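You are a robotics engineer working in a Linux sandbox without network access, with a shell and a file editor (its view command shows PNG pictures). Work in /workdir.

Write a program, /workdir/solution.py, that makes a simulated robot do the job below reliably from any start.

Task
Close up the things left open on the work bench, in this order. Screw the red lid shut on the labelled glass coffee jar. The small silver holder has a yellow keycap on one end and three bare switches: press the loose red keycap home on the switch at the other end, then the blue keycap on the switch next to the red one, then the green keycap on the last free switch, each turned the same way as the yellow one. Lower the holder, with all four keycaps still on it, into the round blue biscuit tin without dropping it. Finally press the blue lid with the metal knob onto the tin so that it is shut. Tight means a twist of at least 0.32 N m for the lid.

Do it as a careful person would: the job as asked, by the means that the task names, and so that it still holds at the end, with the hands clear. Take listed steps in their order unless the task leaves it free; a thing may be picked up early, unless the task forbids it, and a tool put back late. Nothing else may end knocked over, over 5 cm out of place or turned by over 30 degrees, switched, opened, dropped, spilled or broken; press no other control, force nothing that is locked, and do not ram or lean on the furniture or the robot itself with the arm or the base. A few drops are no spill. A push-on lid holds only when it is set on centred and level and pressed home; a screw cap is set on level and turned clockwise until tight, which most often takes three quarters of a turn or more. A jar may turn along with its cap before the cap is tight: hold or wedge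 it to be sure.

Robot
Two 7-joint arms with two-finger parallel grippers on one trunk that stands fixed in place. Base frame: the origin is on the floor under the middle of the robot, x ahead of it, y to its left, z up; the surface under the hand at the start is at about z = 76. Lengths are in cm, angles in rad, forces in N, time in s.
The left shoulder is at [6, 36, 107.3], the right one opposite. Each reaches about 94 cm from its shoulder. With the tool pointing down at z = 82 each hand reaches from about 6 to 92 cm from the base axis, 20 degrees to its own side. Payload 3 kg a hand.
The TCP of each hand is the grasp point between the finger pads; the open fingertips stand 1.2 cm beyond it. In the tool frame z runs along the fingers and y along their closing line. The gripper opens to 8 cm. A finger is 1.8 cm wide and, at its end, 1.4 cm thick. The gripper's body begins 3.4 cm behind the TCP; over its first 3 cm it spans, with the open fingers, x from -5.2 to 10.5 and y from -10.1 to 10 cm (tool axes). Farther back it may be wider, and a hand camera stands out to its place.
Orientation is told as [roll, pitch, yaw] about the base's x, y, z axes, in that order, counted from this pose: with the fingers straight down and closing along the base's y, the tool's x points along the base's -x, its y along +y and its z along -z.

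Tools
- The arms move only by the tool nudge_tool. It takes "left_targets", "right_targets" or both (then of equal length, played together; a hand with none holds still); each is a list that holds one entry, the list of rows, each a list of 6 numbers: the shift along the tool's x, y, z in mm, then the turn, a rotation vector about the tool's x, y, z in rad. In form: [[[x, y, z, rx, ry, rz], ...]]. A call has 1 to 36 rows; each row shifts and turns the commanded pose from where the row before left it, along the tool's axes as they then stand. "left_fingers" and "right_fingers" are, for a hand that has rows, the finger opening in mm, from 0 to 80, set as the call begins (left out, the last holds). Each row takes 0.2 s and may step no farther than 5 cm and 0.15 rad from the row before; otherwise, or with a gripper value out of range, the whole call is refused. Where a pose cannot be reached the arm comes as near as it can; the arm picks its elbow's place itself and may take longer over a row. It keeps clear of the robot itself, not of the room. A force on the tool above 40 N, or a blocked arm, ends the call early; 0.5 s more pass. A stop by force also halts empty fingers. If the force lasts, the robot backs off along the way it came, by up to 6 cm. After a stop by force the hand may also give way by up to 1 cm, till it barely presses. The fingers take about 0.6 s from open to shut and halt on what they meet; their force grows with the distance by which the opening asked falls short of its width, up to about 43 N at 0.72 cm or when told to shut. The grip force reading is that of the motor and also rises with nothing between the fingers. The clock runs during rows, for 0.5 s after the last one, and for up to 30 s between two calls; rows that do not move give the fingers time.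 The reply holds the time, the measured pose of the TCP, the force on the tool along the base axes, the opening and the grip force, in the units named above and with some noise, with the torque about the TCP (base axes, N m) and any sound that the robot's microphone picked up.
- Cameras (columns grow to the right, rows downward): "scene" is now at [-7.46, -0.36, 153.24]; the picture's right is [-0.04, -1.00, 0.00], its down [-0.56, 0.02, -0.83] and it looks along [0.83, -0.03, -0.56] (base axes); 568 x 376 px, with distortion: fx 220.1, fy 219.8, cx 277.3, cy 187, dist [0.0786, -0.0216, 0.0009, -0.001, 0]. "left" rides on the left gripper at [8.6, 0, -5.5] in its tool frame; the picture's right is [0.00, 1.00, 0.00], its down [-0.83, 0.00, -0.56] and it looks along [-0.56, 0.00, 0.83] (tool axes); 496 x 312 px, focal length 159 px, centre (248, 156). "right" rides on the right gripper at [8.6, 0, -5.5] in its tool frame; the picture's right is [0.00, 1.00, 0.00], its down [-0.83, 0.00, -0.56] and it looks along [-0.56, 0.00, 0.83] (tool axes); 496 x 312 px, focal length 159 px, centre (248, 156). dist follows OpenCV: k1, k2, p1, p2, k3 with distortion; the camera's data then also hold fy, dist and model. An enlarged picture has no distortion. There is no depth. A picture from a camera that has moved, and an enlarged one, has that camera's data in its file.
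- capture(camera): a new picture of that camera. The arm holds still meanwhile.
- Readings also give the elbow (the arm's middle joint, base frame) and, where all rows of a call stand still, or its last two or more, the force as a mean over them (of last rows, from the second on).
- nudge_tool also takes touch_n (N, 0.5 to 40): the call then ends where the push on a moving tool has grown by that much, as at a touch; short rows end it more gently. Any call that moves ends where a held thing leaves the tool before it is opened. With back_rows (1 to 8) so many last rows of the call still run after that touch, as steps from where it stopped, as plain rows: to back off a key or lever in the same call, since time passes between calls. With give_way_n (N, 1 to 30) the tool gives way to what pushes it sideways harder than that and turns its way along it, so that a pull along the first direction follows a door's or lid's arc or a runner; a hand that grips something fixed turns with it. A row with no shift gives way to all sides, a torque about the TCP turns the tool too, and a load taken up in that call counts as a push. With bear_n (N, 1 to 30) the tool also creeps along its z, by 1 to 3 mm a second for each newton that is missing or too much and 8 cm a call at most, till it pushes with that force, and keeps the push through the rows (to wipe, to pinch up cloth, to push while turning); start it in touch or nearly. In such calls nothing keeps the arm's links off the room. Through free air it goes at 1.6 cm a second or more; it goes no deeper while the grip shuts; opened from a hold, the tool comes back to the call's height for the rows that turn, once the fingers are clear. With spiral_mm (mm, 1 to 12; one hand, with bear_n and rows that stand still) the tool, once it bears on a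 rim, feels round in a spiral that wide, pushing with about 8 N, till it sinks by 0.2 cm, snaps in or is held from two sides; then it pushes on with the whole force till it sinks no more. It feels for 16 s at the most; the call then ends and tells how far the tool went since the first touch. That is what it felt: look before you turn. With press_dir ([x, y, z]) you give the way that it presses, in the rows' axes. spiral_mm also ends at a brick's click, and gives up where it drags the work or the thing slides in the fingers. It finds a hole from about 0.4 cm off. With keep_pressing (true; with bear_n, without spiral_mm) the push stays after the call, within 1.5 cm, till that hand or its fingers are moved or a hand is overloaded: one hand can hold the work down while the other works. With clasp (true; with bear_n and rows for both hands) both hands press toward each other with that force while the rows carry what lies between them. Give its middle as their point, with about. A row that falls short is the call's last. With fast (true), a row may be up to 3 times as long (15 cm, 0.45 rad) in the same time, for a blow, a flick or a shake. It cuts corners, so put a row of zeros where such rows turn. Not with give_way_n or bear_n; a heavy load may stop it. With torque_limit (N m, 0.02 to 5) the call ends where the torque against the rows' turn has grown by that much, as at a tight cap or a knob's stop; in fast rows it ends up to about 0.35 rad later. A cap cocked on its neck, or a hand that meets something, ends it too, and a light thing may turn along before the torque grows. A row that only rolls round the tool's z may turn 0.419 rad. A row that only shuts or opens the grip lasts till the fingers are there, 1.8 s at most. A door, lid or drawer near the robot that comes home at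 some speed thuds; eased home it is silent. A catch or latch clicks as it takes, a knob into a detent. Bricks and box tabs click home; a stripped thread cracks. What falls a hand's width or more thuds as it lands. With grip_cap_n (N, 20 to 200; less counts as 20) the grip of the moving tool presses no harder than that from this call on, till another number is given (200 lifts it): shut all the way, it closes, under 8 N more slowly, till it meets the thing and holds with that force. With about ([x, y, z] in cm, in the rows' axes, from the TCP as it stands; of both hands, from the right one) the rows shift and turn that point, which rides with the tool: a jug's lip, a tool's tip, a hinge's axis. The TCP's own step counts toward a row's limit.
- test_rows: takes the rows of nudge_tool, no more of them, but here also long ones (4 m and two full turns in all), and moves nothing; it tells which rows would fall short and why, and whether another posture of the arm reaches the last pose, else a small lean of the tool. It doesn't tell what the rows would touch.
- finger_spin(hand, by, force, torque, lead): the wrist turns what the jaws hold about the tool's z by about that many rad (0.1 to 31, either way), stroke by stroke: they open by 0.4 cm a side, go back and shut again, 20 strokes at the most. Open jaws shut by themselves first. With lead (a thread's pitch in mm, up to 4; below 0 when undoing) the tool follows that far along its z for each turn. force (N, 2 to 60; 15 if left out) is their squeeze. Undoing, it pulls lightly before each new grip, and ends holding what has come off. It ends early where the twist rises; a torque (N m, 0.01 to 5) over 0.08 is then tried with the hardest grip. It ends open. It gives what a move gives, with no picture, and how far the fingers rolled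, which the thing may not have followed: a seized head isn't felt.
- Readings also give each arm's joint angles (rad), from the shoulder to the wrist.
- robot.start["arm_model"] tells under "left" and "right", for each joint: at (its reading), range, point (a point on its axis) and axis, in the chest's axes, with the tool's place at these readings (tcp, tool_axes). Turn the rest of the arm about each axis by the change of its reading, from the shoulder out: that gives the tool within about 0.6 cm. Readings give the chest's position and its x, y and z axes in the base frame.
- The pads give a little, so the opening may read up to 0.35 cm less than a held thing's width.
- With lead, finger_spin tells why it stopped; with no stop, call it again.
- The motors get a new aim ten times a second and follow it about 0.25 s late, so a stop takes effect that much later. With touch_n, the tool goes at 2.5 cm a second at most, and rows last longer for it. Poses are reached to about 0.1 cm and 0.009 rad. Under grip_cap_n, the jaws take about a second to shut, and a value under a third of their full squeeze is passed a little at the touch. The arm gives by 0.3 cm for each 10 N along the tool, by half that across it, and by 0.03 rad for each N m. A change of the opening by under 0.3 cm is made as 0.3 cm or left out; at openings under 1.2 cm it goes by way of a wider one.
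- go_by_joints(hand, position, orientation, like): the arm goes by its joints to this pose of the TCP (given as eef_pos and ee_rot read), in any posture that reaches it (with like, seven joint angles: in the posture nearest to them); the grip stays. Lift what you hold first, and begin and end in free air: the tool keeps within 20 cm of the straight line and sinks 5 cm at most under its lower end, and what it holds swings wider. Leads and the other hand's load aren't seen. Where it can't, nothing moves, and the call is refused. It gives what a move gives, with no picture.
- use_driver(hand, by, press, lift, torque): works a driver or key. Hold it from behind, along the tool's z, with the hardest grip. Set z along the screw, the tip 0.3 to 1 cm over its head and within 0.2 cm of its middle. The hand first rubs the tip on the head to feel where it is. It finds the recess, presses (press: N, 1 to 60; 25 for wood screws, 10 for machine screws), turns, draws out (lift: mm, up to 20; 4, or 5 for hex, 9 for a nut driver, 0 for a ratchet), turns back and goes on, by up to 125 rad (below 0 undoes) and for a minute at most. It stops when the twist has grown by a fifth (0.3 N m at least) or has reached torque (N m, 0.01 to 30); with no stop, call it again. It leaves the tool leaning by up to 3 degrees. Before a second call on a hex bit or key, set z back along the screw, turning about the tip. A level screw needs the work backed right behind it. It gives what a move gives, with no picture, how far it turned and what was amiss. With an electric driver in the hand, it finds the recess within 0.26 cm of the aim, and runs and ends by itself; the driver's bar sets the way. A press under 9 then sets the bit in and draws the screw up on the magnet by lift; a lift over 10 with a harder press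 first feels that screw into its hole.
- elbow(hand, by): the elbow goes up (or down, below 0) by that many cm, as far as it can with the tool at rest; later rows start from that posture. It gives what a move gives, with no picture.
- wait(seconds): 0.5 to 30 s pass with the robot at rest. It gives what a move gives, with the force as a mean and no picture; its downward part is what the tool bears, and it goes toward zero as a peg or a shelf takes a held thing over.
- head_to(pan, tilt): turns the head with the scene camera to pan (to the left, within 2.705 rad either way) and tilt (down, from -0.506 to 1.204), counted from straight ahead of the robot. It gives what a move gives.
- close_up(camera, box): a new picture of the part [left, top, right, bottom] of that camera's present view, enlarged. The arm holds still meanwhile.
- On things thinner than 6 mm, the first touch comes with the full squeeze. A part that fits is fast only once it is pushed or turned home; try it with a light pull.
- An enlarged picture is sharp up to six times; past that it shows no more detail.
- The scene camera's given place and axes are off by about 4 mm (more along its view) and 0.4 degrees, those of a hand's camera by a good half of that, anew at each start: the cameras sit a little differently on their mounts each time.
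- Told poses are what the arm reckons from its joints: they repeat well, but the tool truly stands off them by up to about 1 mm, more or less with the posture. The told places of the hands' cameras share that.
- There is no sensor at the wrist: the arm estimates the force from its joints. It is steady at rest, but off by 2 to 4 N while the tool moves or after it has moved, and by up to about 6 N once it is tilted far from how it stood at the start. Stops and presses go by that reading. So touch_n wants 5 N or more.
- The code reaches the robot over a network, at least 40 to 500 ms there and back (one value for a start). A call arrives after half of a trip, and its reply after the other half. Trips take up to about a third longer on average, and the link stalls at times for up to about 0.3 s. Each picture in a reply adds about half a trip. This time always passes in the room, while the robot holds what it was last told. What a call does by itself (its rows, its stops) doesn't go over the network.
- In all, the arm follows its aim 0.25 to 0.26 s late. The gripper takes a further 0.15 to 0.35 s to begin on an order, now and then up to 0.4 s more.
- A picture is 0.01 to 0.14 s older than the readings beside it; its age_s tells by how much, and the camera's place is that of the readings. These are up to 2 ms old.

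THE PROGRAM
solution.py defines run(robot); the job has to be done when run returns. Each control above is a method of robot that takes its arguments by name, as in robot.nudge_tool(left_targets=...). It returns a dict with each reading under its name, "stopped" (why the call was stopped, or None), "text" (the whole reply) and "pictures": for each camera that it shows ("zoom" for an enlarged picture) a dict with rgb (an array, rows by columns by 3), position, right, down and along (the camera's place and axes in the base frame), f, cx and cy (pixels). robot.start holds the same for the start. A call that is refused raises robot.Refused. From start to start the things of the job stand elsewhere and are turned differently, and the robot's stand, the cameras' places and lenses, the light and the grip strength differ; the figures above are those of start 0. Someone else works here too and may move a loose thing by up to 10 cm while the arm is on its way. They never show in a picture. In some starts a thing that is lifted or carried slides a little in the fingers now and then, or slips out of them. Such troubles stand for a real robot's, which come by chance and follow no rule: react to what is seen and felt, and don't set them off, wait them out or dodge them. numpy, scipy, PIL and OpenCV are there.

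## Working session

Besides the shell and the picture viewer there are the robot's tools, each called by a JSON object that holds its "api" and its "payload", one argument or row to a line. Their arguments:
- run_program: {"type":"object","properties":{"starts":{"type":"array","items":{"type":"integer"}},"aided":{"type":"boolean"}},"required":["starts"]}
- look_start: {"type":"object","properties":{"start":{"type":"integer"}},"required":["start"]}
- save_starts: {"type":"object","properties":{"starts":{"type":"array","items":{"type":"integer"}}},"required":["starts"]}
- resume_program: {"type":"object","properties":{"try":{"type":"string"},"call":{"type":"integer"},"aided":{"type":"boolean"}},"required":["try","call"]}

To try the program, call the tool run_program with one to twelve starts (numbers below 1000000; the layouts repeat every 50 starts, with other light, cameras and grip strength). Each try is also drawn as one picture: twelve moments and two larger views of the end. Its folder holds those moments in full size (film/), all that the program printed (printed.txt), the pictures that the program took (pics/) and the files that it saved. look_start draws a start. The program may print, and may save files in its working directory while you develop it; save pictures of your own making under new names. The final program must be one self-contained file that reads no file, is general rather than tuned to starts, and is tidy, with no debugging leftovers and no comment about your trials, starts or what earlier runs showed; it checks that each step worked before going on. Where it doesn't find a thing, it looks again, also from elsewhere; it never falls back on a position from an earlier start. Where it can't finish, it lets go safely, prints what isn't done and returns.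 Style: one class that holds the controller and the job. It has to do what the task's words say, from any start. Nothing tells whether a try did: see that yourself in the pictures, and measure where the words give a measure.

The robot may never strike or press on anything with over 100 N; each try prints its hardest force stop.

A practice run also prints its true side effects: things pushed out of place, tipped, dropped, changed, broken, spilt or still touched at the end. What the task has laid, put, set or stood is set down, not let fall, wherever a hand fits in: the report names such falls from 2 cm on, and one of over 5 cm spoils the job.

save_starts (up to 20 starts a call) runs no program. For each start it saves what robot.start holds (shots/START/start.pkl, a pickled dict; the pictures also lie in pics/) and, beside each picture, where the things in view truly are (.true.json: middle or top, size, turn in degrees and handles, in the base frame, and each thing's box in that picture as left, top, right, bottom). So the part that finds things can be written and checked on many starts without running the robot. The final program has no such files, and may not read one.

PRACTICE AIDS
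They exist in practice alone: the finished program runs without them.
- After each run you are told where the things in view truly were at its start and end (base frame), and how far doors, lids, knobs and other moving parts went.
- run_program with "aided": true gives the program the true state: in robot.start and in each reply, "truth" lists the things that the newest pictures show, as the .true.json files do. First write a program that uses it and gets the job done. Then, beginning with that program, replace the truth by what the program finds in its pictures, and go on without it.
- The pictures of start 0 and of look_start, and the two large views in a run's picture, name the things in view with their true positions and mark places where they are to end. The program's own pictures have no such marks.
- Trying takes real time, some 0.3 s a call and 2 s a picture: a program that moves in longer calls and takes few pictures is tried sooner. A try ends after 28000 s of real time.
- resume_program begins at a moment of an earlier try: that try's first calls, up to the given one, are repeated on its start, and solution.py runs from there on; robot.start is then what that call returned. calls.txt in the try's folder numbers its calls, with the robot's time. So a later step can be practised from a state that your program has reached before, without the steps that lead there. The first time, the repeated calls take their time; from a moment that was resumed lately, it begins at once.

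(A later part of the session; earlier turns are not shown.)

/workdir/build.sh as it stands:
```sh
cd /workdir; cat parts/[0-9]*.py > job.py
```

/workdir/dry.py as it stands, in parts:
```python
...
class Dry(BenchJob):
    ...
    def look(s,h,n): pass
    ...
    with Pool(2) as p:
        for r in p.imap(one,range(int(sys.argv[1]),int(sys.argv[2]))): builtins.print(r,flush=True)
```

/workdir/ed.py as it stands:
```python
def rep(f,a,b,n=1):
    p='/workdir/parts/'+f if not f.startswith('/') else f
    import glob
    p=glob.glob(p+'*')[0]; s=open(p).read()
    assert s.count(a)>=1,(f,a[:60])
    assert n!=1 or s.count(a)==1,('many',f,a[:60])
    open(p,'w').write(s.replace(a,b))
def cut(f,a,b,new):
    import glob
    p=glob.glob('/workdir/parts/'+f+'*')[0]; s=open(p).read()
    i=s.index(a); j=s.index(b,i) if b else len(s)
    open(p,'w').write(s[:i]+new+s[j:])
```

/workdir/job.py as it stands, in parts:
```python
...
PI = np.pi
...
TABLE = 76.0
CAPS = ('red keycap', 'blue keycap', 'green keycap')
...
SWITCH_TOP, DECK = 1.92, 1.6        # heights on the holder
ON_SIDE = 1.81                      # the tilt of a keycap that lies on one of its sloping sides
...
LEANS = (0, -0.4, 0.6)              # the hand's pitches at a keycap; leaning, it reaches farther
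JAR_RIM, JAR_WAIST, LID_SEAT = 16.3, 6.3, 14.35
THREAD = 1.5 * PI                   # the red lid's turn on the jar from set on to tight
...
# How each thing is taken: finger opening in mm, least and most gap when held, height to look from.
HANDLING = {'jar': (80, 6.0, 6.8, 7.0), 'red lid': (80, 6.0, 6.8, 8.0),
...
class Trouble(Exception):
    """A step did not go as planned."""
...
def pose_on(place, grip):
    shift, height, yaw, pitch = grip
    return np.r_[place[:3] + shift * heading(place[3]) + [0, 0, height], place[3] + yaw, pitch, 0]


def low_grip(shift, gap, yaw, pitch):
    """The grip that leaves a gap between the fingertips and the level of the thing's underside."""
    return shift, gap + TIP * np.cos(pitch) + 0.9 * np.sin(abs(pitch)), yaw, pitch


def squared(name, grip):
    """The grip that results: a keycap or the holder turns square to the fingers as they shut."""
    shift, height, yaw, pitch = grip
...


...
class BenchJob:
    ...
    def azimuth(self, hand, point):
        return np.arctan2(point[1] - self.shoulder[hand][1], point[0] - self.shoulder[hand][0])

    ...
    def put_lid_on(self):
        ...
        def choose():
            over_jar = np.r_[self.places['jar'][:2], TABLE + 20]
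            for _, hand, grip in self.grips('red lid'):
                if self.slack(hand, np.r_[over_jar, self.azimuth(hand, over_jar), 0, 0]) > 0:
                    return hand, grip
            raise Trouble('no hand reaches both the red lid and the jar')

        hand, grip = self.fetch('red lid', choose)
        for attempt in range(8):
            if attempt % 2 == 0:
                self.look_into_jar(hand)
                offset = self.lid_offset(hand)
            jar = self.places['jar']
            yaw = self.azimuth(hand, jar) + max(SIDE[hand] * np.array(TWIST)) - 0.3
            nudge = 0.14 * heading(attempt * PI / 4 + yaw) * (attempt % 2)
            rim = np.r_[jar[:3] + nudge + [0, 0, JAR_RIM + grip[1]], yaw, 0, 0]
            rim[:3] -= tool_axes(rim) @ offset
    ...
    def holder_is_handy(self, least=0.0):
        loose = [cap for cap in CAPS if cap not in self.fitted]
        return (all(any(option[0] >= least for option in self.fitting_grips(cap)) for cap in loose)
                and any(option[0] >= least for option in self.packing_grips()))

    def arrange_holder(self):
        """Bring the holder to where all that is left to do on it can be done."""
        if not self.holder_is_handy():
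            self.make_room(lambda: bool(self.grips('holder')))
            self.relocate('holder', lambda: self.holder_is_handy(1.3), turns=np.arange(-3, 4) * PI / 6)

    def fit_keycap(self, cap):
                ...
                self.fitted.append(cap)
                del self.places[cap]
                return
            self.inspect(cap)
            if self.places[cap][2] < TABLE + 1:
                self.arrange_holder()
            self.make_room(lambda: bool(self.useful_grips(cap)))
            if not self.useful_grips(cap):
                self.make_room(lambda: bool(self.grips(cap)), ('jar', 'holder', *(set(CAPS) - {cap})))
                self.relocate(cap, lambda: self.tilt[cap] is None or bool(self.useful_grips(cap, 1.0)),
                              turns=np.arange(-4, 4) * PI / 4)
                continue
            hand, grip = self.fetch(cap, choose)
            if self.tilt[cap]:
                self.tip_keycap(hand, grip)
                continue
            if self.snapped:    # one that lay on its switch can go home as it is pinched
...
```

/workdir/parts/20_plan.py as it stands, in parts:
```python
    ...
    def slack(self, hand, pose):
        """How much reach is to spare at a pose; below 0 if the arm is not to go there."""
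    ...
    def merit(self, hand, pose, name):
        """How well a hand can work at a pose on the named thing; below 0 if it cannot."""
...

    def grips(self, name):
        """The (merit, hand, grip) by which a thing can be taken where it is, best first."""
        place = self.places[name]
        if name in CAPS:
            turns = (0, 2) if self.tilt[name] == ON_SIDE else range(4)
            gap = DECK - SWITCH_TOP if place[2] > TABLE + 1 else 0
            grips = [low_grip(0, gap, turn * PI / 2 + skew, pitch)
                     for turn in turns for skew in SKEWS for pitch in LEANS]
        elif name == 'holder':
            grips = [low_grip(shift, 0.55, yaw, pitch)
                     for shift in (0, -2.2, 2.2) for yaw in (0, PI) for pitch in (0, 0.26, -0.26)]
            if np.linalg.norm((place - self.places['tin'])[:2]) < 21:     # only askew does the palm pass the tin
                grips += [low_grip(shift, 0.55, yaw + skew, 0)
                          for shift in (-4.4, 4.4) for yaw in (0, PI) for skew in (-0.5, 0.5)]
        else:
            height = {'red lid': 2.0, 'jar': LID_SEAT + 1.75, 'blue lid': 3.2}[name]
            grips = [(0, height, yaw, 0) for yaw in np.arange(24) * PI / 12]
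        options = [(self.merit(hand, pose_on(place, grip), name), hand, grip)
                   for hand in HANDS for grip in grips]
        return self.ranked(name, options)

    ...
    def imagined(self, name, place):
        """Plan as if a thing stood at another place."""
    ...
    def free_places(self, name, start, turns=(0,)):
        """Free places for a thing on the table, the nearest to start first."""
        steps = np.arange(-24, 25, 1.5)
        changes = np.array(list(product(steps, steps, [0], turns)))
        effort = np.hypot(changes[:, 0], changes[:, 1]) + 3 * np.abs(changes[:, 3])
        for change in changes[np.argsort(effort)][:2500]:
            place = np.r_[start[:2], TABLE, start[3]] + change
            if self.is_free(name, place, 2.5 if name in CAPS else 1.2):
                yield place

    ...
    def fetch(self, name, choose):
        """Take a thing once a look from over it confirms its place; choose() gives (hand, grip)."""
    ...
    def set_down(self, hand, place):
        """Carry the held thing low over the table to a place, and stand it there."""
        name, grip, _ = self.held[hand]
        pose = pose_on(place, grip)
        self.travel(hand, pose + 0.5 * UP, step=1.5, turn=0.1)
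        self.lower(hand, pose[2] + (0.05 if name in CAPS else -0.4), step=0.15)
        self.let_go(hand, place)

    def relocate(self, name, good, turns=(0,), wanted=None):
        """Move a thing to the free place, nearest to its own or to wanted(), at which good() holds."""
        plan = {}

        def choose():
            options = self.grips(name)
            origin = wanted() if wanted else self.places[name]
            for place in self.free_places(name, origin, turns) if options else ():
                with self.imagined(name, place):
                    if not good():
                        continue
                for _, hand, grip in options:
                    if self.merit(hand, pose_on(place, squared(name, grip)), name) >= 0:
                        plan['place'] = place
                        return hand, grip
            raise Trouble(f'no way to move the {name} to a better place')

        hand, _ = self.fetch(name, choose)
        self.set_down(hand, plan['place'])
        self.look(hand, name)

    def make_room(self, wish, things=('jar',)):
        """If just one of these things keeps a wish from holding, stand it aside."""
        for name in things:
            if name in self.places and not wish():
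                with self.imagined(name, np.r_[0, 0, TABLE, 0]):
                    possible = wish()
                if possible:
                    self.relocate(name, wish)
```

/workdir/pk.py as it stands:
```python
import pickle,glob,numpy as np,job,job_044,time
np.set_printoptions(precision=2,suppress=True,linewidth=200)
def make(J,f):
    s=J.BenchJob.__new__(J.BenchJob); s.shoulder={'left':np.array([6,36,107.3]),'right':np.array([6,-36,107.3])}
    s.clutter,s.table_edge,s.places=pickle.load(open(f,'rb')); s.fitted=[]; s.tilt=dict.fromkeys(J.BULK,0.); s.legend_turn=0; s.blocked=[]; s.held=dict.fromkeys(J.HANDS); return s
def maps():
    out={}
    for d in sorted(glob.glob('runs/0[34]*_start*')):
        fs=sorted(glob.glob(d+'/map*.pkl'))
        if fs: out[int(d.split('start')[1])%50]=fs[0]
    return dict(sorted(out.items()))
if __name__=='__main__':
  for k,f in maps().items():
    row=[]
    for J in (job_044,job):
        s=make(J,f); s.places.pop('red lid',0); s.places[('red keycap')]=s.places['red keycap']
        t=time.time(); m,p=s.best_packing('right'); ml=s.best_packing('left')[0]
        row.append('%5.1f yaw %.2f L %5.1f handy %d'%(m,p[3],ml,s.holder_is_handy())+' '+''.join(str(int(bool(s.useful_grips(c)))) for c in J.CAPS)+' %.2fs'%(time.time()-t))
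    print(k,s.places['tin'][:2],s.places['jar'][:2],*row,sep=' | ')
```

```bash
cd /workdir; sed -n 30,50p parts/05_pictures.py; cat > /tmp/e.py <<'E'
import sys; sys.path.insert(0,'/workdir')
from ed import *
cut('20','''    def grips(self, name):''','''        options = [(self.merit(hand, pose_on(place, grip), name), hand, grip)''','''    def grips(self, name, bold=False):
        """The (merit, hand, grip) by which a thing can be taken where it is, best first.

        Bold grips lean or come askew, so they reach farther and pass closer to other things.
        """
        place = self.places[name]
        if name in CAPS:
            turns = (0, 2) if self.tilt[name] == ON_SIDE else range(4)
            gap = DECK - SWITCH_TOP if place[2] > TABLE + 1 else 0
            grips = [low_grip(0, gap, turn * PI / 2 + skew, pitch)
                     for turn in turns for skew in SKEWS for pitch in LEANS if not bold]
        elif name == 'holder':
            ways = (((0, -4.4, 4.4), (0, -0.5, 0.5), (0, -0.26, 0.5)) if bold else
                    ((0, -2.2, 2.2), (0,), (0, 0.26, -0.26)))
            grips = [low_grip(shift, 0.55, yaw + skew, pitch)
                     for shift, skew, pitch in product(*ways) for yaw in (0, PI)]
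        else:
            height = {'red lid': 2.0, 'blue lid': 3.2, 'jar': JAR_RIM - (0.2 if self.lid_on else 0.7)}[name]
            grips = [(0, height, yaw, pitch)
                     for yaw in np.arange(24) * PI / 12 for pitch in ((-0.45, 0.45) if bold else (0,))]
''')
rep('20','2.5 if name in CAPS else 1.2',"1.2 if name == 'jar' else 2.5")
cut('20','''    def relocate(self''','''    def make_room''','''    def plan_move(self, name, good, turns, wanted):
        """The (hand, grip, place) that relocate needs, or None."""
        plain, bold = self.grips(name), self.grips(name, bold=True)
        for options in filter(None, [plain + bold] if wanted else [plain, bold]):
            for place in self.free_places(name, wanted() if wanted else self.places[name], turns):
                for _, hand, grip in options:
                    pose = pose_on(place, squared(name, grip))
                    if self.slack(hand, pose) >= 0 and self.merit(hand, pose, name) >= 0:
                        with self.imagined(name, place):
                            if good():
                                return hand, grip, place
                        break
        return None

    def relocate(self, name, good, turns=(0,), wanted=None):
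        """Move a thing to the free place, nearest to its own or to wanted(), at which good() holds."""
        plan = {}

        def choose():
            plan['move'] = self.plan_move(name, good, turns, wanted)
            if not plan['move']:
                raise Trouble(f'no way to move the {name} to a better place')
            return plan['move'][:2]

        def is_apart(other, distance):
            return np.linalg.norm((self.places[other] - self.places[name])[:2]) > distance

        if name != 'jar' and not is_apart('jar', 28) and not self.plan_move(name, good, turns, wanted):
            self.relocate('jar', lambda: is_apart('jar', 28))
        if name in CAPS and not is_apart('holder', 12) and not self.plan_move(name, good, turns, wanted):
            self.relocate('holder', lambda: is_apart('holder', 12) and self.holder_is_handy(0.5), HOLDER_TURNS)
        hand, _ = self.fetch(name, choose)
        self.set_down(hand, plan['move'][2])
        self.look(hand, name)

''')
rep('00','''JAR_RIM, JAR_WAIST''','''HOLDER_TURNS = np.arange(-3, 4) * PI / 6    # by how much the holder may be turned when it is moved
JAR_RIM, JAR_WAIST''')
rep('00',"'jar': (80, 6.0, 6.8, 7.0)","'jar': (80, 5.4, 6.8, 7.0)")
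rep('40','turns=np.arange(-3, 4) * PI / 6)','HOLDER_TURNS)')
rep('40',"('jar', 'holder', *(set(CAPS) - {cap}))","('jar', *(set(CAPS) - {cap}))")
cut('30','''        def choose():
            over_jar''','''        for attempt in range(8):''','''        def workable(spare=0.0):
            over_jar = np.r_[self.places['jar'][:2], TABLE + 20]
            return [(hand, grip) for merit, hand, grip in self.grips('red lid') if merit >= spare
                    and self.slack(hand, np.r_[over_jar, self.azimuth(hand, over_jar), 0, 0]) > 2 * spare]

        def choose():
            if not workable():
                raise Trouble('no hand reaches both the red lid and the jar')
            return workable()[0]

        if not workable():
            self.relocate('jar', lambda: bool(workable(1.3)))
        hand, grip = self.fetch('red lid', choose)
''')
E
python /tmp/e.py; sh build.sh; sed -i 's/s.blocked=\[\]; s.held/s.lid_on=True; s.blocked=[]; s.held/' pk.py
python - <<'E'
s=open('/workdir/dry.py').read()
s=s.replace("for r in p.imap(one,range(int(sys.argv[1]),int(sys.argv[2])))","for r in p.imap(one,range(int(sys.argv[1]),int(sys.argv[2])) if sys.argv[1].isdigit() else [int(l.split()[2]) for l in open(sys.argv[1]) if l.startswith('FAIL')])")
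open('/workdir/dry.py','w').write(s)
E
cat > df.sh <<'E'
grep -c ^ok $1; grep -E "FAIL|trouble" $1 | sed "s/'not done.*//; s/trouble: //g; s/no way to move/NW/g; s/ to a better place//g; s/'//g; s/  */ /g" | cut -c1-200
E
time OMP_NUM_THREADS=1 timeout 570 python dry.py dry1.txt > dry2.txt; sh df.sh dry2.txt
```

```text
def hue(cap):
    return cap.split()[0]


KEYCAP = np.vstack([block(1.725, 1.725, 0, 0.05), block(1.24, 1.24, 1.01)])
RED_LID = np.vstack([drum(3.25, 0), drum(3.19, 2.49)])
SWITCH_BODY = block(1.135, 1.135, 1.65, 1.95)
# The convex parts whose outlines give a thing's place, each with its colour.
OUTLINES = {'red lid': [(RED_LID, 'red')],
            'jar': [(drum(3.11, 15.7), 'dark')],
            'shut jar': [(RED_LID + [0, 0, 14.07], 'red')],
            'tin': [(drum(9.87, 0, 8.41), '-wood')],
            'blue lid': [(drum(9.97, 0, 1.47), 'blue'),
                         (np.vstack([drum(0.99, 3.16), drum(0.86, 3.35)]), 'grey')],
            'holder': [(np.vstack([block(11.56, 4.09, 0), block(11.72, 4.08, 1.2, 1.6)]), '-wood')],
            **{cap: [(KEYCAP, hue(cap))] for cap in SWITCH}}
# How each thing is looked at: the height and the radius of the part shown, and the least quality of a fit.
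SIGHT = {'red lid': (1.3, 5.0, 0.5), 'jar': (15.7, 5.0, 0.36), 'tin': (8.5, 12.0, 0.33),
         'blue lid': (2.0, 11.0, 0.33), 'holder': (2.0, 7.5, 0.44), **{cap: (0.6, 2.2, 0.45) for cap in CAPS}}
# How each thing looks from above: (colour, height, where around its middle, weight).
LOOKS = {'red lid': [('red', 1.3, disc(3.0), 1), ('-red', 1.3, band(4.6), 4), ('wood', 0, band(4.8), 1)],
44
FAIL seed 41 map 21 off [ 5. -10.] jar [76.1 19.6] holder [73.5 3.4 2.1] [jar, jar, holder, holder] jar moved 0.0 5s [no clear way for the right hand, no clear way for the right hand, 
FAIL seed 220 map 25 off [ 5. -0.] jar [55.2 14.8] holder [76.6 17.1 -2.1] [holder, jar, holder] jar moved 6.7 10s [NW the holder, NW the holder, 
FAIL seed 237 map 25 off [ 5. -0.] jar [81.3 1. ] holder [65.5 6.8 0.4] [jar, jar] jar moved 0.0 0s [NW the jar, NW the jar, 
real	2m17.227s
user	4m31.978s
sys	0m0.128s
```

```bash
cd /workdir && sh build.sh && wc -l job.py && cat parts/00_head.py parts/05_pictures.py parts/10_arms.py
```

```text
1643 job.py
"""Screw the coffee jar shut, fit three keycaps, pack their holder into the tin and shut the tin.

Lengths are in cm and angles in rad, in the base frame.
A pose of a hand is [x, y, z, yaw, pitch, roll]; a positive pitch raises the camera's side.
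A place of a thing is [x, y, z of its underside, yaw].
A grip is a hand's pose on a thing: (shift along its x, height over its underside, yaw, pitch).
"""
import re
from contextlib import contextmanager, suppress
from itertools import combinations, product, takewhile

import cv2
import numpy as np
from scipy import ndimage
from scipy.optimize import least_squares
from scipy.spatial import ConvexHull
from scipy.spatial.transform import Rotation

PI = np.pi
HANDS = ('left', 'right')
SIDE = {'left': 1, 'right': -1}
OTHER = {'left': 'right', 'right': 'left'}
DOWN = np.diag([-1.0, 1.0, -1.0])
UP = np.array([0, 0, 1.0, 0, 0, 0])
TURN = np.array([0, 0, 0, 1.0, 0, 0])

# The robot.
TIP = 1.2                           # fingertips beyond the TCP
WRIST_BACK, WRIST_OUT = 20.7, 8.8   # the wrist, behind the TCP and off the tool's axis
STRETCH = 69.5                      # most that is asked between shoulder and wrist
TWIST = (-3.4, 2.0)                 # used range of the last joint
PARKING = {hand: np.array([33, 56 * SIDE[hand], 108, 0, 0, 0]) for hand in HANDS}
SIDE_POSTURE = np.array([0.34, 0.46, -0.19, 2.0, -2.46, 0.91, -0.34])

# The things.
TABLE = 76.0
CAPS = ('red keycap', 'blue keycap', 'green keycap')
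SWITCH = {'red keycap': -3.9, 'blue keycap': -1.3, 'green keycap': 1.3, 'yellow keycap': 3.9}
CAP_SEAT, CAP_HEIGHT = 2.0, 0.95    # a fitted keycap's underside over the holder's; its height
SWITCH_TOP, DECK = 1.92, 1.6        # heights on the holder
ON_SIDE = 1.81                      # the tilt of a keycap that lies on one of its sloping sides
TIPPING = (-0.3, 0.8)               # the hand's pitches between which it tips such a keycap over
SKEWS = (0, 0.18, -0.18, 0.35, -0.35)   # how far off square the fingers may meet a keycap
LEANS = (0, -0.4, 0.6)              # the hand's pitches at a keycap; leaning, it reaches farther
HOLDER_TURNS = np.arange(-3, 4) * PI / 6    # by how much the holder may be turned when it is moved
JAR_RIM, JAR_WAIST, LID_SEAT = 16.3, 6.3, 14.35
THREAD = 1.5 * PI                   # the red lid's turn on the jar from set on to tight
TIN_FLOOR, TIN_RIM, TIN_SEAT, KNOB_TOP = 0.4, 8.5, 7.05, 3.35
CLUTTER_HEIGHT, OVER_ALL = 4.0, 20.0
# Upright cylinders that enclose each thing: (shift along its x, radius, height).
BULK = {'jar': [(0, 4.0, 13.0), (0, 3.3, 16.8)],
        'red lid': [(0, 3.3, 2.6)],
        'tin': [(0, 9.8, TIN_RIM)],
        'blue lid': [(0, 10.1, 1.8), (0, 1.1, 3.4)],
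        'holder': [(x, 2.6, 2.95) for x in (-4.4, -2.2, 0, 2.2, 4.4)],
        **{cap: [(0, 1.15, 1.0)] for cap in CAPS}}
# How each thing is taken: finger opening in mm, least and most gap when held, height to look from.
HANDLING = {'jar': (80, 5.4, 6.8, 7.0), 'red lid': (80, 6.0, 6.8, 8.0),
            'blue lid': (46, 1.7, 2.3, 8.0), 'holder': (64, 3.8, 4.45, 7.0),
            **{cap: (28, 0.9, 2.5, 4.5) for cap in CAPS}}

# The grid of the map of the bench.
MAP_X, MAP_Y, CELL = (25.0, 105.0), (-60.0, 80.0), 0.5


class Trouble(Exception):
    """A step did not go as planned."""


def wrap(angle):
    return (angle + PI) % (2 * PI) - PI


def heading(yaw):
    return np.array([np.cos(yaw), np.sin(yaw), 0.0])


def tool_axes(pose):
    return Rotation.from_euler('ZXY', [pose[3], pose[5], pose[4]]).as_matrix() @ DOWN


def pose_on(place, grip):
    shift, height, yaw, pitch = grip
    return np.r_[place[:3] + shift * heading(place[3]) + [0, 0, height], place[3] + yaw, pitch, 0]


def low_grip(shift, gap, yaw, pitch):
    """The grip that leaves a gap between the fingertips and the level of the thing's underside."""
    return shift, gap + TIP * np.cos(pitch) + 0.9 * np.sin(abs(pitch)), yaw, pitch


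def squared(name, grip):
    """The grip that results: a keycap or the holder turns square to the fingers as they shut."""
    shift, height, yaw, pitch = grip
    return shift, height, round(2 * yaw / PI) * PI / 2 if name in (*CAPS, 'holder') else yaw, pitch


def ring(radius, z, count=16):
    angles = np.arange(count) * 2 * PI / count
    return np.c_[radius * np.cos(angles), radius * np.sin(angles), np.full(count, float(z))]


def between(start, end, step, turn):
    """Evenly spaced poses from after start up to end."""
    change = end - start
    count = max(1, np.linalg.norm(change[:3]) / step, np.linalg.norm(change[3:]) / turn)
    count = int(np.ceil(count - 1e-6))
    return [start + change * (i + 1) / count for i in range(count)]


def hand_points(opening):
    """Points on the hand's outline in the tool frame, at a finger opening in mm."""
    half = opening / 20
    fingers = product((-0.9, 0.9), (-1, 1), ((0, TIP), (1.4, TIP), (2.0, -1.0), (2.7, -3.4)))
    points = [(x, side * (half + out), z) for x, side, (out, z) in fingers]
    for y in np.linspace(-10.2, 10.2, 13):
        thick = 3.2 - 0.9 * (y / 10.2) ** 2
        points += [(side * x, y, z) for side in (-1, 1)
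                   for x, z in ((1.8, -3.4), (thick, -5.0), (thick, -10.0))]
    points += product([-5.2], (-1.8, 0, 1.8), (-4.4, -9.0))
    points += [(x, y, z) for y in (-1.2, 1.2)
               for x, z in ((9.0, -4.6), (7.2, -6.0), (11.0, -6.6), (5.0, -8.0))]
    return np.vstack([points, ring(5.3, -11.0), ring(5.3, -15.0)])


# The wrist housing, which swings about the tool's axis as the elbow drifts:
# outward from the shoulder, toward the other arm, and toward the fingers.
WRIST_POINTS = np.array([(5.3 * np.sin(a) - WRIST_OUT) * heading(swing) + inward * heading(swing + PI / 2)
                         + [WRIST_OUT, 0, 5.3 * np.cos(a)] for swing in (-0.3, 0.1, 0.5)
                         for a in np.linspace(-1.4, 1.4, 5) for inward in np.linspace(-5.5, 12, 5)])


# A view is a dict: the camera's eye, axes, f and centre, and the picture's tone, which is the
# logarithm of its white-balanced colours, or NaN where the hand or its load is in the way.

GREY_OVER_WOOD = np.array([-0.15, 0.0, 0.28])
FINGER_PROFILE = ((-0.05, 1.3), (1.5, 1.3), (2.1, -1), (-0.05, -1.3), (3, -3.6), (0.3, -3.6))
FINE = 0.25     # the grid on which things are searched for


def block(length, width, *heights):
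    return np.array(list(product((-length / 2, length / 2), (-width / 2, width / 2), heights)))


def drum(radius, *heights):
    return np.vstack([ring(radius, z, 48) for z in heights])


def patch(x, y):
    return np.array(list(product(np.arange(x[0], x[1] + 0.01, FINE), np.arange(y[0], y[1] + 0.01, FINE))))


def disc(radius, hole=0.0):
    points = patch((-radius, radius), (-radius, radius))
    return points[abs(np.hypot(*points.T) - (radius + hole) / 2) <= (radius - hole) / 2]


def band(radius):
    return disc(radius + 0.3, radius - 0.3)


def hue(cap):
    return cap.split()[0]


KEYCAP = np.vstack([block(1.725, 1.725, 0, 0.05), block(1.24, 1.24, 1.01)])
RED_LID = np.vstack([drum(3.25, 0), drum(3.19, 2.49)])
SWITCH_BODY = block(1.135, 1.135, 1.65, 1.95)
# The convex parts whose outlines give a thing's place, each with its colour.
OUTLINES = {'red lid': [(RED_LID, 'red')],
            'jar': [(drum(3.11, 15.7), 'dark')],
            'shut jar': [(RED_LID + [0, 0, 14.07], 'red')],
            'tin': [(drum(9.87, 0, 8.41), '-wood')],
            'blue lid': [(drum(9.97, 0, 1.47), 'blue'),
                         (np.vstack([drum(0.99, 3.16), drum(0.86, 3.35)]), 'grey')],
            'holder': [(np.vstack([block(11.56, 4.09, 0), block(11.72, 4.08, 1.2, 1.6)]), '-wood')],
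            **{cap: [(KEYCAP, hue(cap))] for cap in SWITCH}}
# How each thing is looked at: the height and the radius of the part shown, and the least quality of a fit.
SIGHT = {'red lid': (1.3, 5.0, 0.5), 'jar': (15.7, 5.0, 0.36), 'tin': (8.5, 12.0, 0.33),
         'blue lid': (2.0, 11.0, 0.33), 'holder': (2.0, 7.5, 0.44), **{cap: (0.6, 2.2, 0.45) for cap in CAPS}}
# How each thing looks from above: (colour, height, where around its middle, weight).
LOOKS = {'red lid': [('red', 1.3, disc(3.0), 1), ('-red', 1.3, band(4.6), 4), ('wood', 0, band(4.8), 1)],
         'jar': [('coffee', 10.6, disc(3.4), 2), ('-coffee', 10.6, band(4.8), 2),
                 ('wood', 0, band(5.0), 2), ('dull', 1, disc(3.4), 0.7)],
         'shut jar': [('red', 15.4, disc(3.0), 2), ('-red', 15.4, band(4.6), 4)],
         'tin': [('grey', 8.5, disc(9), 2), ('-grey', 8.5, band(10.8), 2),
                 ('-wood', 0, disc(9.3, 7), 1), ('wood', 0, band(11.5), 0.5)],
         'blue lid': [('blue', 1.2, disc(9.5, 2.5), 2), ('-blue', 1.2, band(11.3), 2)],
         'holder': [('grey', 1.3, np.vstack([patch((-5.5, 5.5), y) for y in ((1.1, 1.6), (-1.6, -1.1))]), 1),
                    ('yellow', 2.5, disc(0.5) + [3.9, 0], 1),
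                    ('wood', 0.8, np.vstack([side * patch(x, y) for side in (-1, 1) for x, y in
                                             (((-6, 6), (3.2, 3.5)), ((7.2, 7.5), (-2, 2)))]), 2)],
         **{cap: [(hue(cap), 0.5, disc(0.6), 1), ('-' + hue(cap), 0.5, band(1.7), 4), ('wood', 0, band(2.2), 1)]
            for cap in CAPS},
         **{'raised ' + cap: [(hue(cap), 2.4, disc(0.6), 1), ('-' + hue(cap), 2.4, band(1.7), 4)] for cap in CAPS}}
# The strokes of the keycaps' letters, in mm from the middle of the cap, upright along its y.
LETTERS = {'red keycap': [(-3.1, 3.1), (-1.7, -1.9), (0, 3.1), (1.7, -1.9), (3.1, 3.1)],
           'blue keycap': [(-2.7, -2.6), (0, 3.9), (2.7, -2.6), (1.8, -0.5), (-1.8, -0.5)],
           'green keycap': [(2.1, 2.7), (1.4, 3.5), (0, 3.8), (-1.5, 3.5), (-2.2, 2.3), (-1.5, 1.2), (1.6, 0.2),
                            (2.3, -1), (1.6, -2.2), (0, -2.5), (-1.6, -2.2), (-2.4, -1.3)],
           'yellow keycap': [(-2.2, 3.6), (0.4, 3.6), (1.9, 2.8), (2.5, 0.5), (1.9, -1.8), (0.4, -2.6),
                             (-2.2, -2.6), (-2.2, 3.6)]}


def camera_axes(picture):
    return np.array([picture[key] for key in ('right', 'down', 'along')]).T


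def pixels(view, points):
    local = (points - view['eye']) @ view['axes']
    return view['centre'] + view['f'] * local[..., :2] / np.maximum(local[..., 2:], 0.05)


def sample(view, at):
    return cv2.remap(view['tone'], at.astype(np.float32), None, cv2.INTER_LINEAR, borderValue=(np.nan,) * 4)


def grid(x, y, z, cell):
    xs, ys = np.meshgrid(np.arange(*x, cell), np.arange(*y, cell), indexing='ij')
    return np.dstack([xs, ys, np.full(xs.shape, z)])


def blur(image, sigma):
    seen = np.isfinite(image)
    total = cv2.GaussianBlur(np.where(seen, image, 0).astype(np.float32), (0, 0), sigma)
    weight = cv2.GaussianBlur(seen.astype(np.float32), (0, 0), sigma)
    return np.where(seen, total / np.maximum(weight, 1e-6), np.nan)


def large_parts(mask, least):
    labels, _ = ndimage.label(mask)
    return mask & (np.bincount(labels.ravel())[labels] >= least)


def ramp(value, none, full):
    return np.clip((value - none) / (full - none), 0, 1)


def colour(tone, name):
    """How far each pixel has the named colour, from 0 to 1; a leading minus asks the opposite."""
    if name[0] == '-':
        return 1 - colour(tone, name[1:])
    r, g, b = np.moveaxis(tone, -1, 0)
    return {'wood': lambda: ramp(np.hypot(r - g + GREY_OVER_WOOD[0], b - g + GREY_OVER_WOOD[2]), 0.22, 0.1),
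            'grey': lambda: ramp(np.hypot(r - g, b - g), 0.24, 0.1),
            'red': lambda: ramp(np.minimum(r - g, r + b - 2 * g), 0.0, 0.5),
            'green': lambda: ramp(g - np.maximum(r, b), 0.03, 0.35),
            'blue': lambda: ramp(np.minimum(b - g, b - r), 0.05, 0.3),
            'yellow': lambda: ramp(np.minimum(r, g) - b, 0.4, 0.8),
            'dark': lambda: -(r + g + b) / 2.1,
            'dull': lambda: (np.maximum(colour(tone, '-wood'), ramp(g, -0.5, -1.0))
                             * ramp(np.hypot(r - g, b - g), 0.6, 0.4)),
            'coffee': lambda: (np.maximum(0.6 * colour(tone, 'grey'), ramp(g, -0.4, -0.9))
                               * ramp(np.hypot(r - g, b - g), 0.5, 0.35))}[name]()


def colour_cast(views):
    """The tone that grey has in these views, from the wood that fills most of them."""
    plane = grid((45, 85), (-30, 50), TABLE, 1)
    tones = np.vstack([sample(view, pixels(view, plane)).reshape(-1, 3) for view in views])
    tones = tones[np.isfinite(tones[:, 0])]
    chroma = tones - tones[:, 1:2]
    for spread in (np.inf, 0.2, 0.1, 0.1):
        usual = np.median(chroma, axis=0)
        close = np.linalg.norm(chroma - usual, axis=1) < spread
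        tones, chroma = tones[close], chroma[close]
    return (np.median(tones, axis=0) + GREY_OVER_WOOD).astype(np.float32)


def corrected(view, error):
    """The view with its camera shifted (cm) and turned (twentieths of a rad) in its own axes."""
    turn = Rotation.from_rotvec(error[3:] / 20).as_matrix()
    return {**view, 'eye': view['eye'] + view['axes'] @ error[:3], 'axes': view['axes'] @ turn}


def grain(view, plane, cell, sigma):
    """The wood's grain in a view with its slope, and how each of the camera's six errors shifts it."""
    tone, rays = sample(view, pixels(view, plane)), plane - view['eye']
    wood = (colour(tone, 'wood') > 0.5) & (np.linalg.norm(rays, axis=2) < -1.6 * rays[..., 2])
    wood = cv2.morphologyEx(wood.astype(np.uint8), cv2.MORPH_CLOSE, np.ones((3, 3)))
    light = np.where(cv2.erode(wood, np.ones((5, 5))), tone.mean(axis=2), np.nan)
    pattern = blur(light, sigma / cell) - blur(light, 3 * sigma / cell)
    pattern /= np.sqrt(blur(pattern ** 2, 2 / cell) + 1e-5)
    pattern = np.dstack([pattern, *np.gradient(pattern, cell)])[::2, ::2].reshape(-1, 3)
    rays, shifts = rays[::2, ::2].reshape(-1, 3), []
    for step in 0.01 * np.eye(6):
        moved = corrected(view, step)
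        turned = rays @ view['axes'] @ moved['axes'].T
        shift = moved['eye'] + turned * (TABLE - moved['eye'][2]) / turned[:, 2:] - view['eye'] - rays
        shifts.append(shift[:, :2] / 0.01)
    return pattern, np.dstack(shifts)


def mount_error(views):
    """The correction of a hand's camera under which all its views agree on the wood's grain."""
    plane, error, prior = grid((36, 96), (-45, 65), TABLE, 0.2), np.zeros(6), 1500 * np.eye(6)
    for sigma in (0.7, 0.7, 0.4, 0.4, *[0.2] * 8):
        grains = [grain(corrected(view, error), plane, 0.2, sigma) for view in views]
        rows = []
        for (first, first_shift), (second, second_shift) in combinations(grains, 2):
            both = np.isfinite(first + second).all(axis=1)
            slope, shift = (first + second)[both, 1:, None] / 2, first_shift[both] - second_shift[both]
            rows.append(np.c_[(first - second)[both, 0], (slope * shift).sum(axis=1)])
        rows = np.vstack(rows)
        weighted = (rows[:, 1:] / (1 + (rows[:, :1] / 0.7) ** 2)).T
        error += 1.6 * np.linalg.solve(weighted @ rows[:, 1:] + prior, weighted @ rows[:, 0] - prior @ error)
    return error


def colour_map(views, name, plane):
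    """The sum and the weight of a colour on a level plane, over the views that look down on it."""
    total = weight = most = 0
    for view in views:
        rays = plane - view['eye']
        value = colour(sample(view, pixels(view, plane)), name)
        trust = np.isfinite(value) * ramp(rays[..., 2] ** 2 / (rays ** 2).sum(axis=2), 0.12, 0.37)
        total, weight = total + trust * np.nan_to_num(value), weight + trust
        most = np.fmax(most, np.where(trust > 0, value, 0))
    if name[0] == '-' or name == 'wood':
        total = (total + most * weight) / 2     # a background may be hidden in some views
    return total.astype(np.float32), weight.astype(np.float32)


def search(views, look, allowed, yaws=(0.0,)):
    """The score and the place of the best match of a look among the allowed cells of the map."""
    maps = [colour_map(views, name, grid(MAP_X, MAP_Y, TABLE + height, FINE)) for name, height, _, _ in look]
    scores = np.repeat([allowed], len(yaws), axis=0).astype(np.float32)
    for score, yaw in zip(scores, yaws):
        for (total, weight), (_, _, points, power) in zip(maps, look):
            cells = np.round(points @ [heading(yaw)[:2], heading(yaw + PI / 2)[:2]] / FINE).astype(int)
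            half = abs(cells).max()
            kernel = np.zeros((2 * half + 1,) * 2, np.float32)
            np.add.at(kernel, tuple((cells + half).T), 1 / len(cells))
            total, weight = (cv2.filter2D(layer, -1, kernel, borderType=cv2.BORDER_CONSTANT)
                             for layer in (total, weight))
            score *= np.maximum(0, total / np.maximum(weight, 0.3)) ** power
    turn, *cell = np.unravel_index(scores.argmax(), scores.shape)
    return scores.max(), np.r_[grid(MAP_X, MAP_Y, TABLE, FINE)[tuple(cell)], yaws[turn]]


def placed(points, pose):
    return pose[:3] + points @ Rotation.from_euler('ZXY', [pose[3], pose[5], pose[4]]).as_matrix().T


def edge_points(view, points, name, reach, count=64):
    """Spots round a convex body's outline and where, within reach of each, its colour ends.

    Gives the spots as blends of the points, their outward normals (scaled to turn pixels into cm),
    the edges found, and how many spots were in sight.
    """
    at = pixels(view, points)
    order = ConvexHull(at).vertices
    order = np.r_[order, order[0]]
    length = np.r_[0, np.cumsum(np.linalg.norm(np.diff(at[order], axis=0), axis=1))]
    along = np.interp((np.arange(count) + 0.5) / count * length[-1], length, np.arange(len(order)))
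    first, second, part = order[along.astype(int)], order[along.astype(int) + 1], along[:, None] % 1
    blend = np.eye(len(points))[first] * (1 - part) + np.eye(len(points))[second] * part
    normal = (at[second] - at[first]) @ [[0, -1], [1, 0]]
    normal /= np.linalg.norm(normal, axis=1, keepdims=True)
    scale = view['f'] / max((points.mean(axis=0) - view['eye']) @ view['axes'][:, 2], 1.0)
    width = np.ceil(reach * scale) + 3
    steps = np.arange(-width, width + 0.1, 0.5)
    start = pixels(view, blend @ points)
    profile = colour(sample(view, start[:, None] + steps[:, None] * normal[:, None]), name)
    drop = -6.25 * ndimage.gaussian_filter1d(profile, 2.5, axis=1, order=1, mode='nearest', truncate=2.5)
    seen = np.isfinite(drop[:, len(steps) // 2])
    drop = np.nan_to_num(drop) * (1 - 0.3 * (steps / width) ** 2)
    edges = start + steps[drop.argmax(axis=1), None] * normal
    good = seen & (drop.max(axis=1) > 0.25)
    return blend[good], normal[good] / scale, edges[good], seen.sum()


def fit_outline(view, parts, start, free, reach):
    """Fit the free values of a body's pose to its outline.

    Gives the share of the outline in sight that then lies on an edge, and the pose.
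    """
    pose, free = np.array(start, float), list(free)

    def misses(values):
        trial = pose.copy()
        trial[free] = values
        return [((pixels(view, blend @ placed(points, trial)) - edge) * normal).sum(axis=1)
                for (points, _), (blend, normal, edge, _) in zip(parts, edges)]

    for width in reach * np.array([1, 0.5, 0.25, 0.25]):
        edges = [edge_points(view, placed(points, pose), name, width) for points, name in parts]
        pose[free] = least_squares(lambda values: np.r_[(*misses(values), 0.02 * (values - pose[free]))],
                                   pose[free], loss='cauchy', f_scale=max(width / 4, 0.02), max_nfev=20).x
    limit = max(0.05, 1.2 * np.linalg.norm(placed(parts[0][0], pose).mean(axis=0) - view['eye']) / view['f'])
    hits = sum((abs(miss) < limit).sum() for miss in misses(pose[free]))
    return hits / max(sum(seen for *_, seen in edges), 24 * len(parts)), pose


def locate(view, parts, place, turns=None):
    """The best (quality, pose) of a standing body near a place; with turns, its yaw is found too."""
    best, free = (0.0, np.r_[place, 0, 0]), (0, 1) if turns is None else (0, 1, 3)
    for shift, turn in product([np.zeros(3), *ring(0.7, 0, 6)], turns or [0]):
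        fit = fit_outline(view, parts, np.r_[place[:3] + shift, place[3] + turn, 0, 0], free, 0.5)
        best = max(best, fit, key=lambda fit: fit[0])
        if best[0] > 0.8:
            break
    return fit_outline(view, parts, best[1], free, 0.25)


def toppled_keycap(tilt):
    """A keycap's corners when it is tipped about its y and lies on the table."""
    points = Rotation.from_euler('y', tilt).apply(KEYCAP)
    return points - [0, 0, points[:, 2].min()]


def blob(view, name, centre, radius):
    """The area and the middle of the largest patch of a colour on a level disc."""
    plane = grid((-radius, radius), (-radius, radius), 0, 0.1)
    found = colour(sample(view, pixels(view, plane + centre)), name) > 0.5
    labels, count = ndimage.label(found & (np.linalg.norm(plane, axis=2) < radius))
    if not count:
        return 0.0, centre
    largest = labels == 1 + np.bincount(labels.ravel())[1:].argmax()
    return 0.01 * largest.sum(), centre + plane[largest].mean(axis=0)


def read_letter(view, cap, pose, leeway=0.25):
    """How well a keycap's letter matches, for each quarter turn that the pose may be off by."""
    cell = 0.025
    strokes = np.zeros((37, 37), np.uint8)
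    points = np.round(8 * (18 + 0.1 * np.array(LETTERS[cap])[:, ::-1] / cell)).astype(np.int32)
    cv2.polylines(strokes, [points], False, 255, 4, cv2.LINE_AA, 3)
    strokes = cv2.GaussianBlur(strokes.astype(np.float32), (0, 0), 1.0)
    top = grid((-0.6, 0.61), (-0.6, 0.61), 1.005, cell)
    shift = np.linalg.norm(top[18:-18, 18:-18, :2], axis=2)
    scores = []
    for turn in range(4):
        tone = sample(view, pixels(view, placed(top, pose + turn * PI / 2 * TURN)))
        white = np.nan_to_num(tone.min(axis=2) - tone.max(axis=2))
        scores.append((cv2.matchTemplate(white, strokes, cv2.TM_CCOEFF_NORMED) - (shift / leeway) ** 2).max())
    return np.array(scores)


class BenchJob:
    """Controller and job."""

    def __init__(self, robot):
        self.robot = robot
        self.state = dict(robot.start)
        model, chest = robot.start['arm_model'], np.array(robot.start['chest position'])
        self.shoulder = {hand: chest + model[hand]['point'][0] for hand in HANDS}
        self.aim = {hand: self.measured(hand) for hand in HANDS}
        self.opening = dict.fromkeys(HANDS, 80)
        self.held = dict.fromkeys(HANDS)        # (name, grip, where it was taken from)
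        self.parked = dict.fromkeys(HANDS, False)
        self.bracing = None                     # the hand that lies sideways at the jar
        self.places = {}                        # where each free-standing thing is
        self.fitted = []                        # keycaps pressed home so far
        self.lid_on = False
        self.tilt = dict.fromkeys(BULK, 0.0)    # of a keycap that has toppled; None if it lies anyhow
        self.packed = False
        self.snapped = False                    # whether the push fit at hand has been heard to go home
        self.blocked = []                       # (hand, pose) at which an arm has met something
        self.overviews = 0
        self.pinched_at = 0.0                   # the held keycap's offset along the tool's x
        self.lid_turn = 0.0                     # how far the red lid has been turned clockwise
        self.jar_moved = np.zeros(4)            # by the robot
        self.legend_turn = 0.0                  # of the yellow keycap on the holder
        self.clutter = self.table_edge = np.full((2, 2), 99.0)      # distance maps
        self.cast = {hand: np.zeros(3, np.float32) for hand in HANDS}
        self.mount_error = {hand: np.zeros(6) for hand in HANDS}
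        self.mount = {}                         # each camera's place and axes in its tool's frame
        for hand in HANDS:
            picture, axes = robot.start['pictures'][hand], tool_axes(self.aim[hand])
            self.mount[hand] = axes.T @ (picture['position'] - self.aim[hand][:3]), axes.T @ camera_axes(picture)

    # ---------------------------------------------------------------- arms

    def call(self, name, **arguments):
        reply = getattr(self.robot, name)(**arguments)
        self.state.update(reply)
        heard = ' '.join(line for line in reply['text'].splitlines() if line.startswith('heard'))
        for sound in re.findall('snap|click|pop', heard):
            self.snapped = sound != 'pop'
        return reply

    def gap(self, hand):
        return self.state[hand + '_finger_gap']

    def azimuth(self, hand, point):
        return np.arctan2(point[1] - self.shoulder[hand][1], point[0] - self.shoulder[hand][0])

    def unwound(self, hand, pose):
        """The same pose, with its yaw counted as the last joint has to reach it."""
        pose = np.array(pose, float)
        middle = self.azimuth(hand, pose) + SIDE[hand] * np.mean(TWIST)
        pose[3] = middle + wrap(pose[3] - middle)
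        return pose

    def measured(self, hand):
        turned = Rotation.from_euler('xyz', self.state[hand + '_ee_rot'])
        yaw, roll, pitch = turned.as_euler('ZXY')
        return self.unwound(hand, [*self.state[hand + '_eef_pos'], yaw, pitch, roll])

    def error(self, hand):
        error = self.aim[hand] - self.measured(hand)
        error[3:] = wrap(error[3:])
        return error

    def follow(self, hand, path, step=4.0, turn=0.13, rest=0, fingers=None, **options):
        """Go straight through the poses of the path; False if the robot stopped the move."""
        if fingers is not None:
            self.opening[hand] = fingers
            options[hand + '_fingers'] = fingers
        self.parked[hand] = False
        rows, now = [], self.aim[hand].copy()
        for goal in path:
            goal = self.unwound(hand, goal)
            if np.abs(goal - now).max() < 1e-6:
                continue
            for pose in between(now, goal, step, turn):
                axes = tool_axes(now)
                twist = Rotation.from_matrix(axes.T @ tool_axes(pose)).as_rotvec()
                rows.append([*(10 * axes.T @ (pose - now)[:3]).tolist(), *twist.tolist()])
                now = pose
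        rows += [[0.0] * 6] * max(rest, int(not rows))
        for first in range(0, len(rows), 36):
            targets = {hand + '_targets': [rows[first:first + 36]]}
            stopped = self.call('nudge_tool', **targets, **options)['stopped']
            if stopped:
                if 'arm was blocked' in stopped:
                    self.blocked.append((hand, now))
                self.aim[hand] = self.measured(hand)
                return False
        self.aim[hand] = now
        return True

    def move(self, hand, *path, **options):
        """A move through free air, which has to arrive with its load."""
        arrived = self.follow(hand, path, **options)
        self.check_hold(hand)
        if not arrived or np.linalg.norm(self.error(hand)[:3]) > 0.8:
            self.aim[hand] = self.measured(hand)
            raise Trouble(f'the {hand} hand did not get where it was sent')

    def settle(self, hand, limit=0.06, tries=3):
        """Take out what is left between the hand's aim and its measured pose."""
        for _ in range(tries):
            aim, error = self.aim[hand].copy(), self.error(hand)
            if np.linalg.norm(error[:3] * [1, 1, 0.5]) < limit and np.linalg.norm(error[3:]) < 0.009:
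                break
            self.move(hand, aim + 0.6 * error)
            self.aim[hand] = aim

    def set_fingers(self, hand, opening, rest=2):
        return self.follow(hand, [], fingers=opening, rest=rest)

    def lower(self, hand, z, step=0.25, touch=6):
        """Go down to z or to a touch; gives the height reached."""
        goal = self.aim[hand].copy()
        goal[2] = z
        self.follow(hand, [goal], step=step, touch_n=touch)
        return self.measured(hand)[2]

    def press(self, hand, depths):
        """Push down from a touch, deeper and deeper until it snaps; end with a light push."""
        touch = self.aim[hand].copy()
        touch[2] = self.measured(hand)[2]
        for depth in depths:
            self.follow(hand, [touch - depth * UP], step=0.1, rest=2)
            if self.snapped:
                break
        touch[2] = self.measured(hand)[2] - 0.15
        self.follow(hand, [touch], step=0.2)
        return self.snapped

    def press_home(self, hand, top):
        """Press on a thing just let go of with the shut fingers, which touch it at the pose top."""
        self.move(hand, np.r_[self.aim[hand][:2], top[2] + 0.8, self.aim[hand][3:]], step=1.0)
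        self.move(hand, top + 0.8 * UP, fingers=0, rest=4)
        self.follow(hand, [top - 0.1 * UP], step=0.15, rest=1)
        self.press(hand, (0.5, 0.8, 1.1))
        self.move(hand, top + 2.5 * UP, step=1.0)
        return self.snapped

    def is_gripping(self, hand, name):
        _, least, most, _ = HANDLING[name]
        return least < self.gap(hand) < most and self.state[hand + '_grasp_force'] > 2.5

    def check_hold(self, hand):
        if self.held[hand] and not self.is_gripping(hand, self.held[hand][0]):
            raise Trouble(f'the {self.held[hand][0]} slipped')

    def raise_elbow(self, hand):
        """Bring the elbow back up if it has drifted sideways."""
        across = heading(self.azimuth(hand, self.aim[hand]) + PI / 2)
        if abs((self.state[hand + '_elbow'] - self.shoulder[hand]) @ across) > 9:
            self.call('elbow', hand=hand, by=25)

    def park(self, hand):
        """Take a hand out of the way, to its own side."""
        if not self.parked[hand]:
            self.travel(hand, PARKING[hand], alone=False)
            self.parked[hand] = True
```

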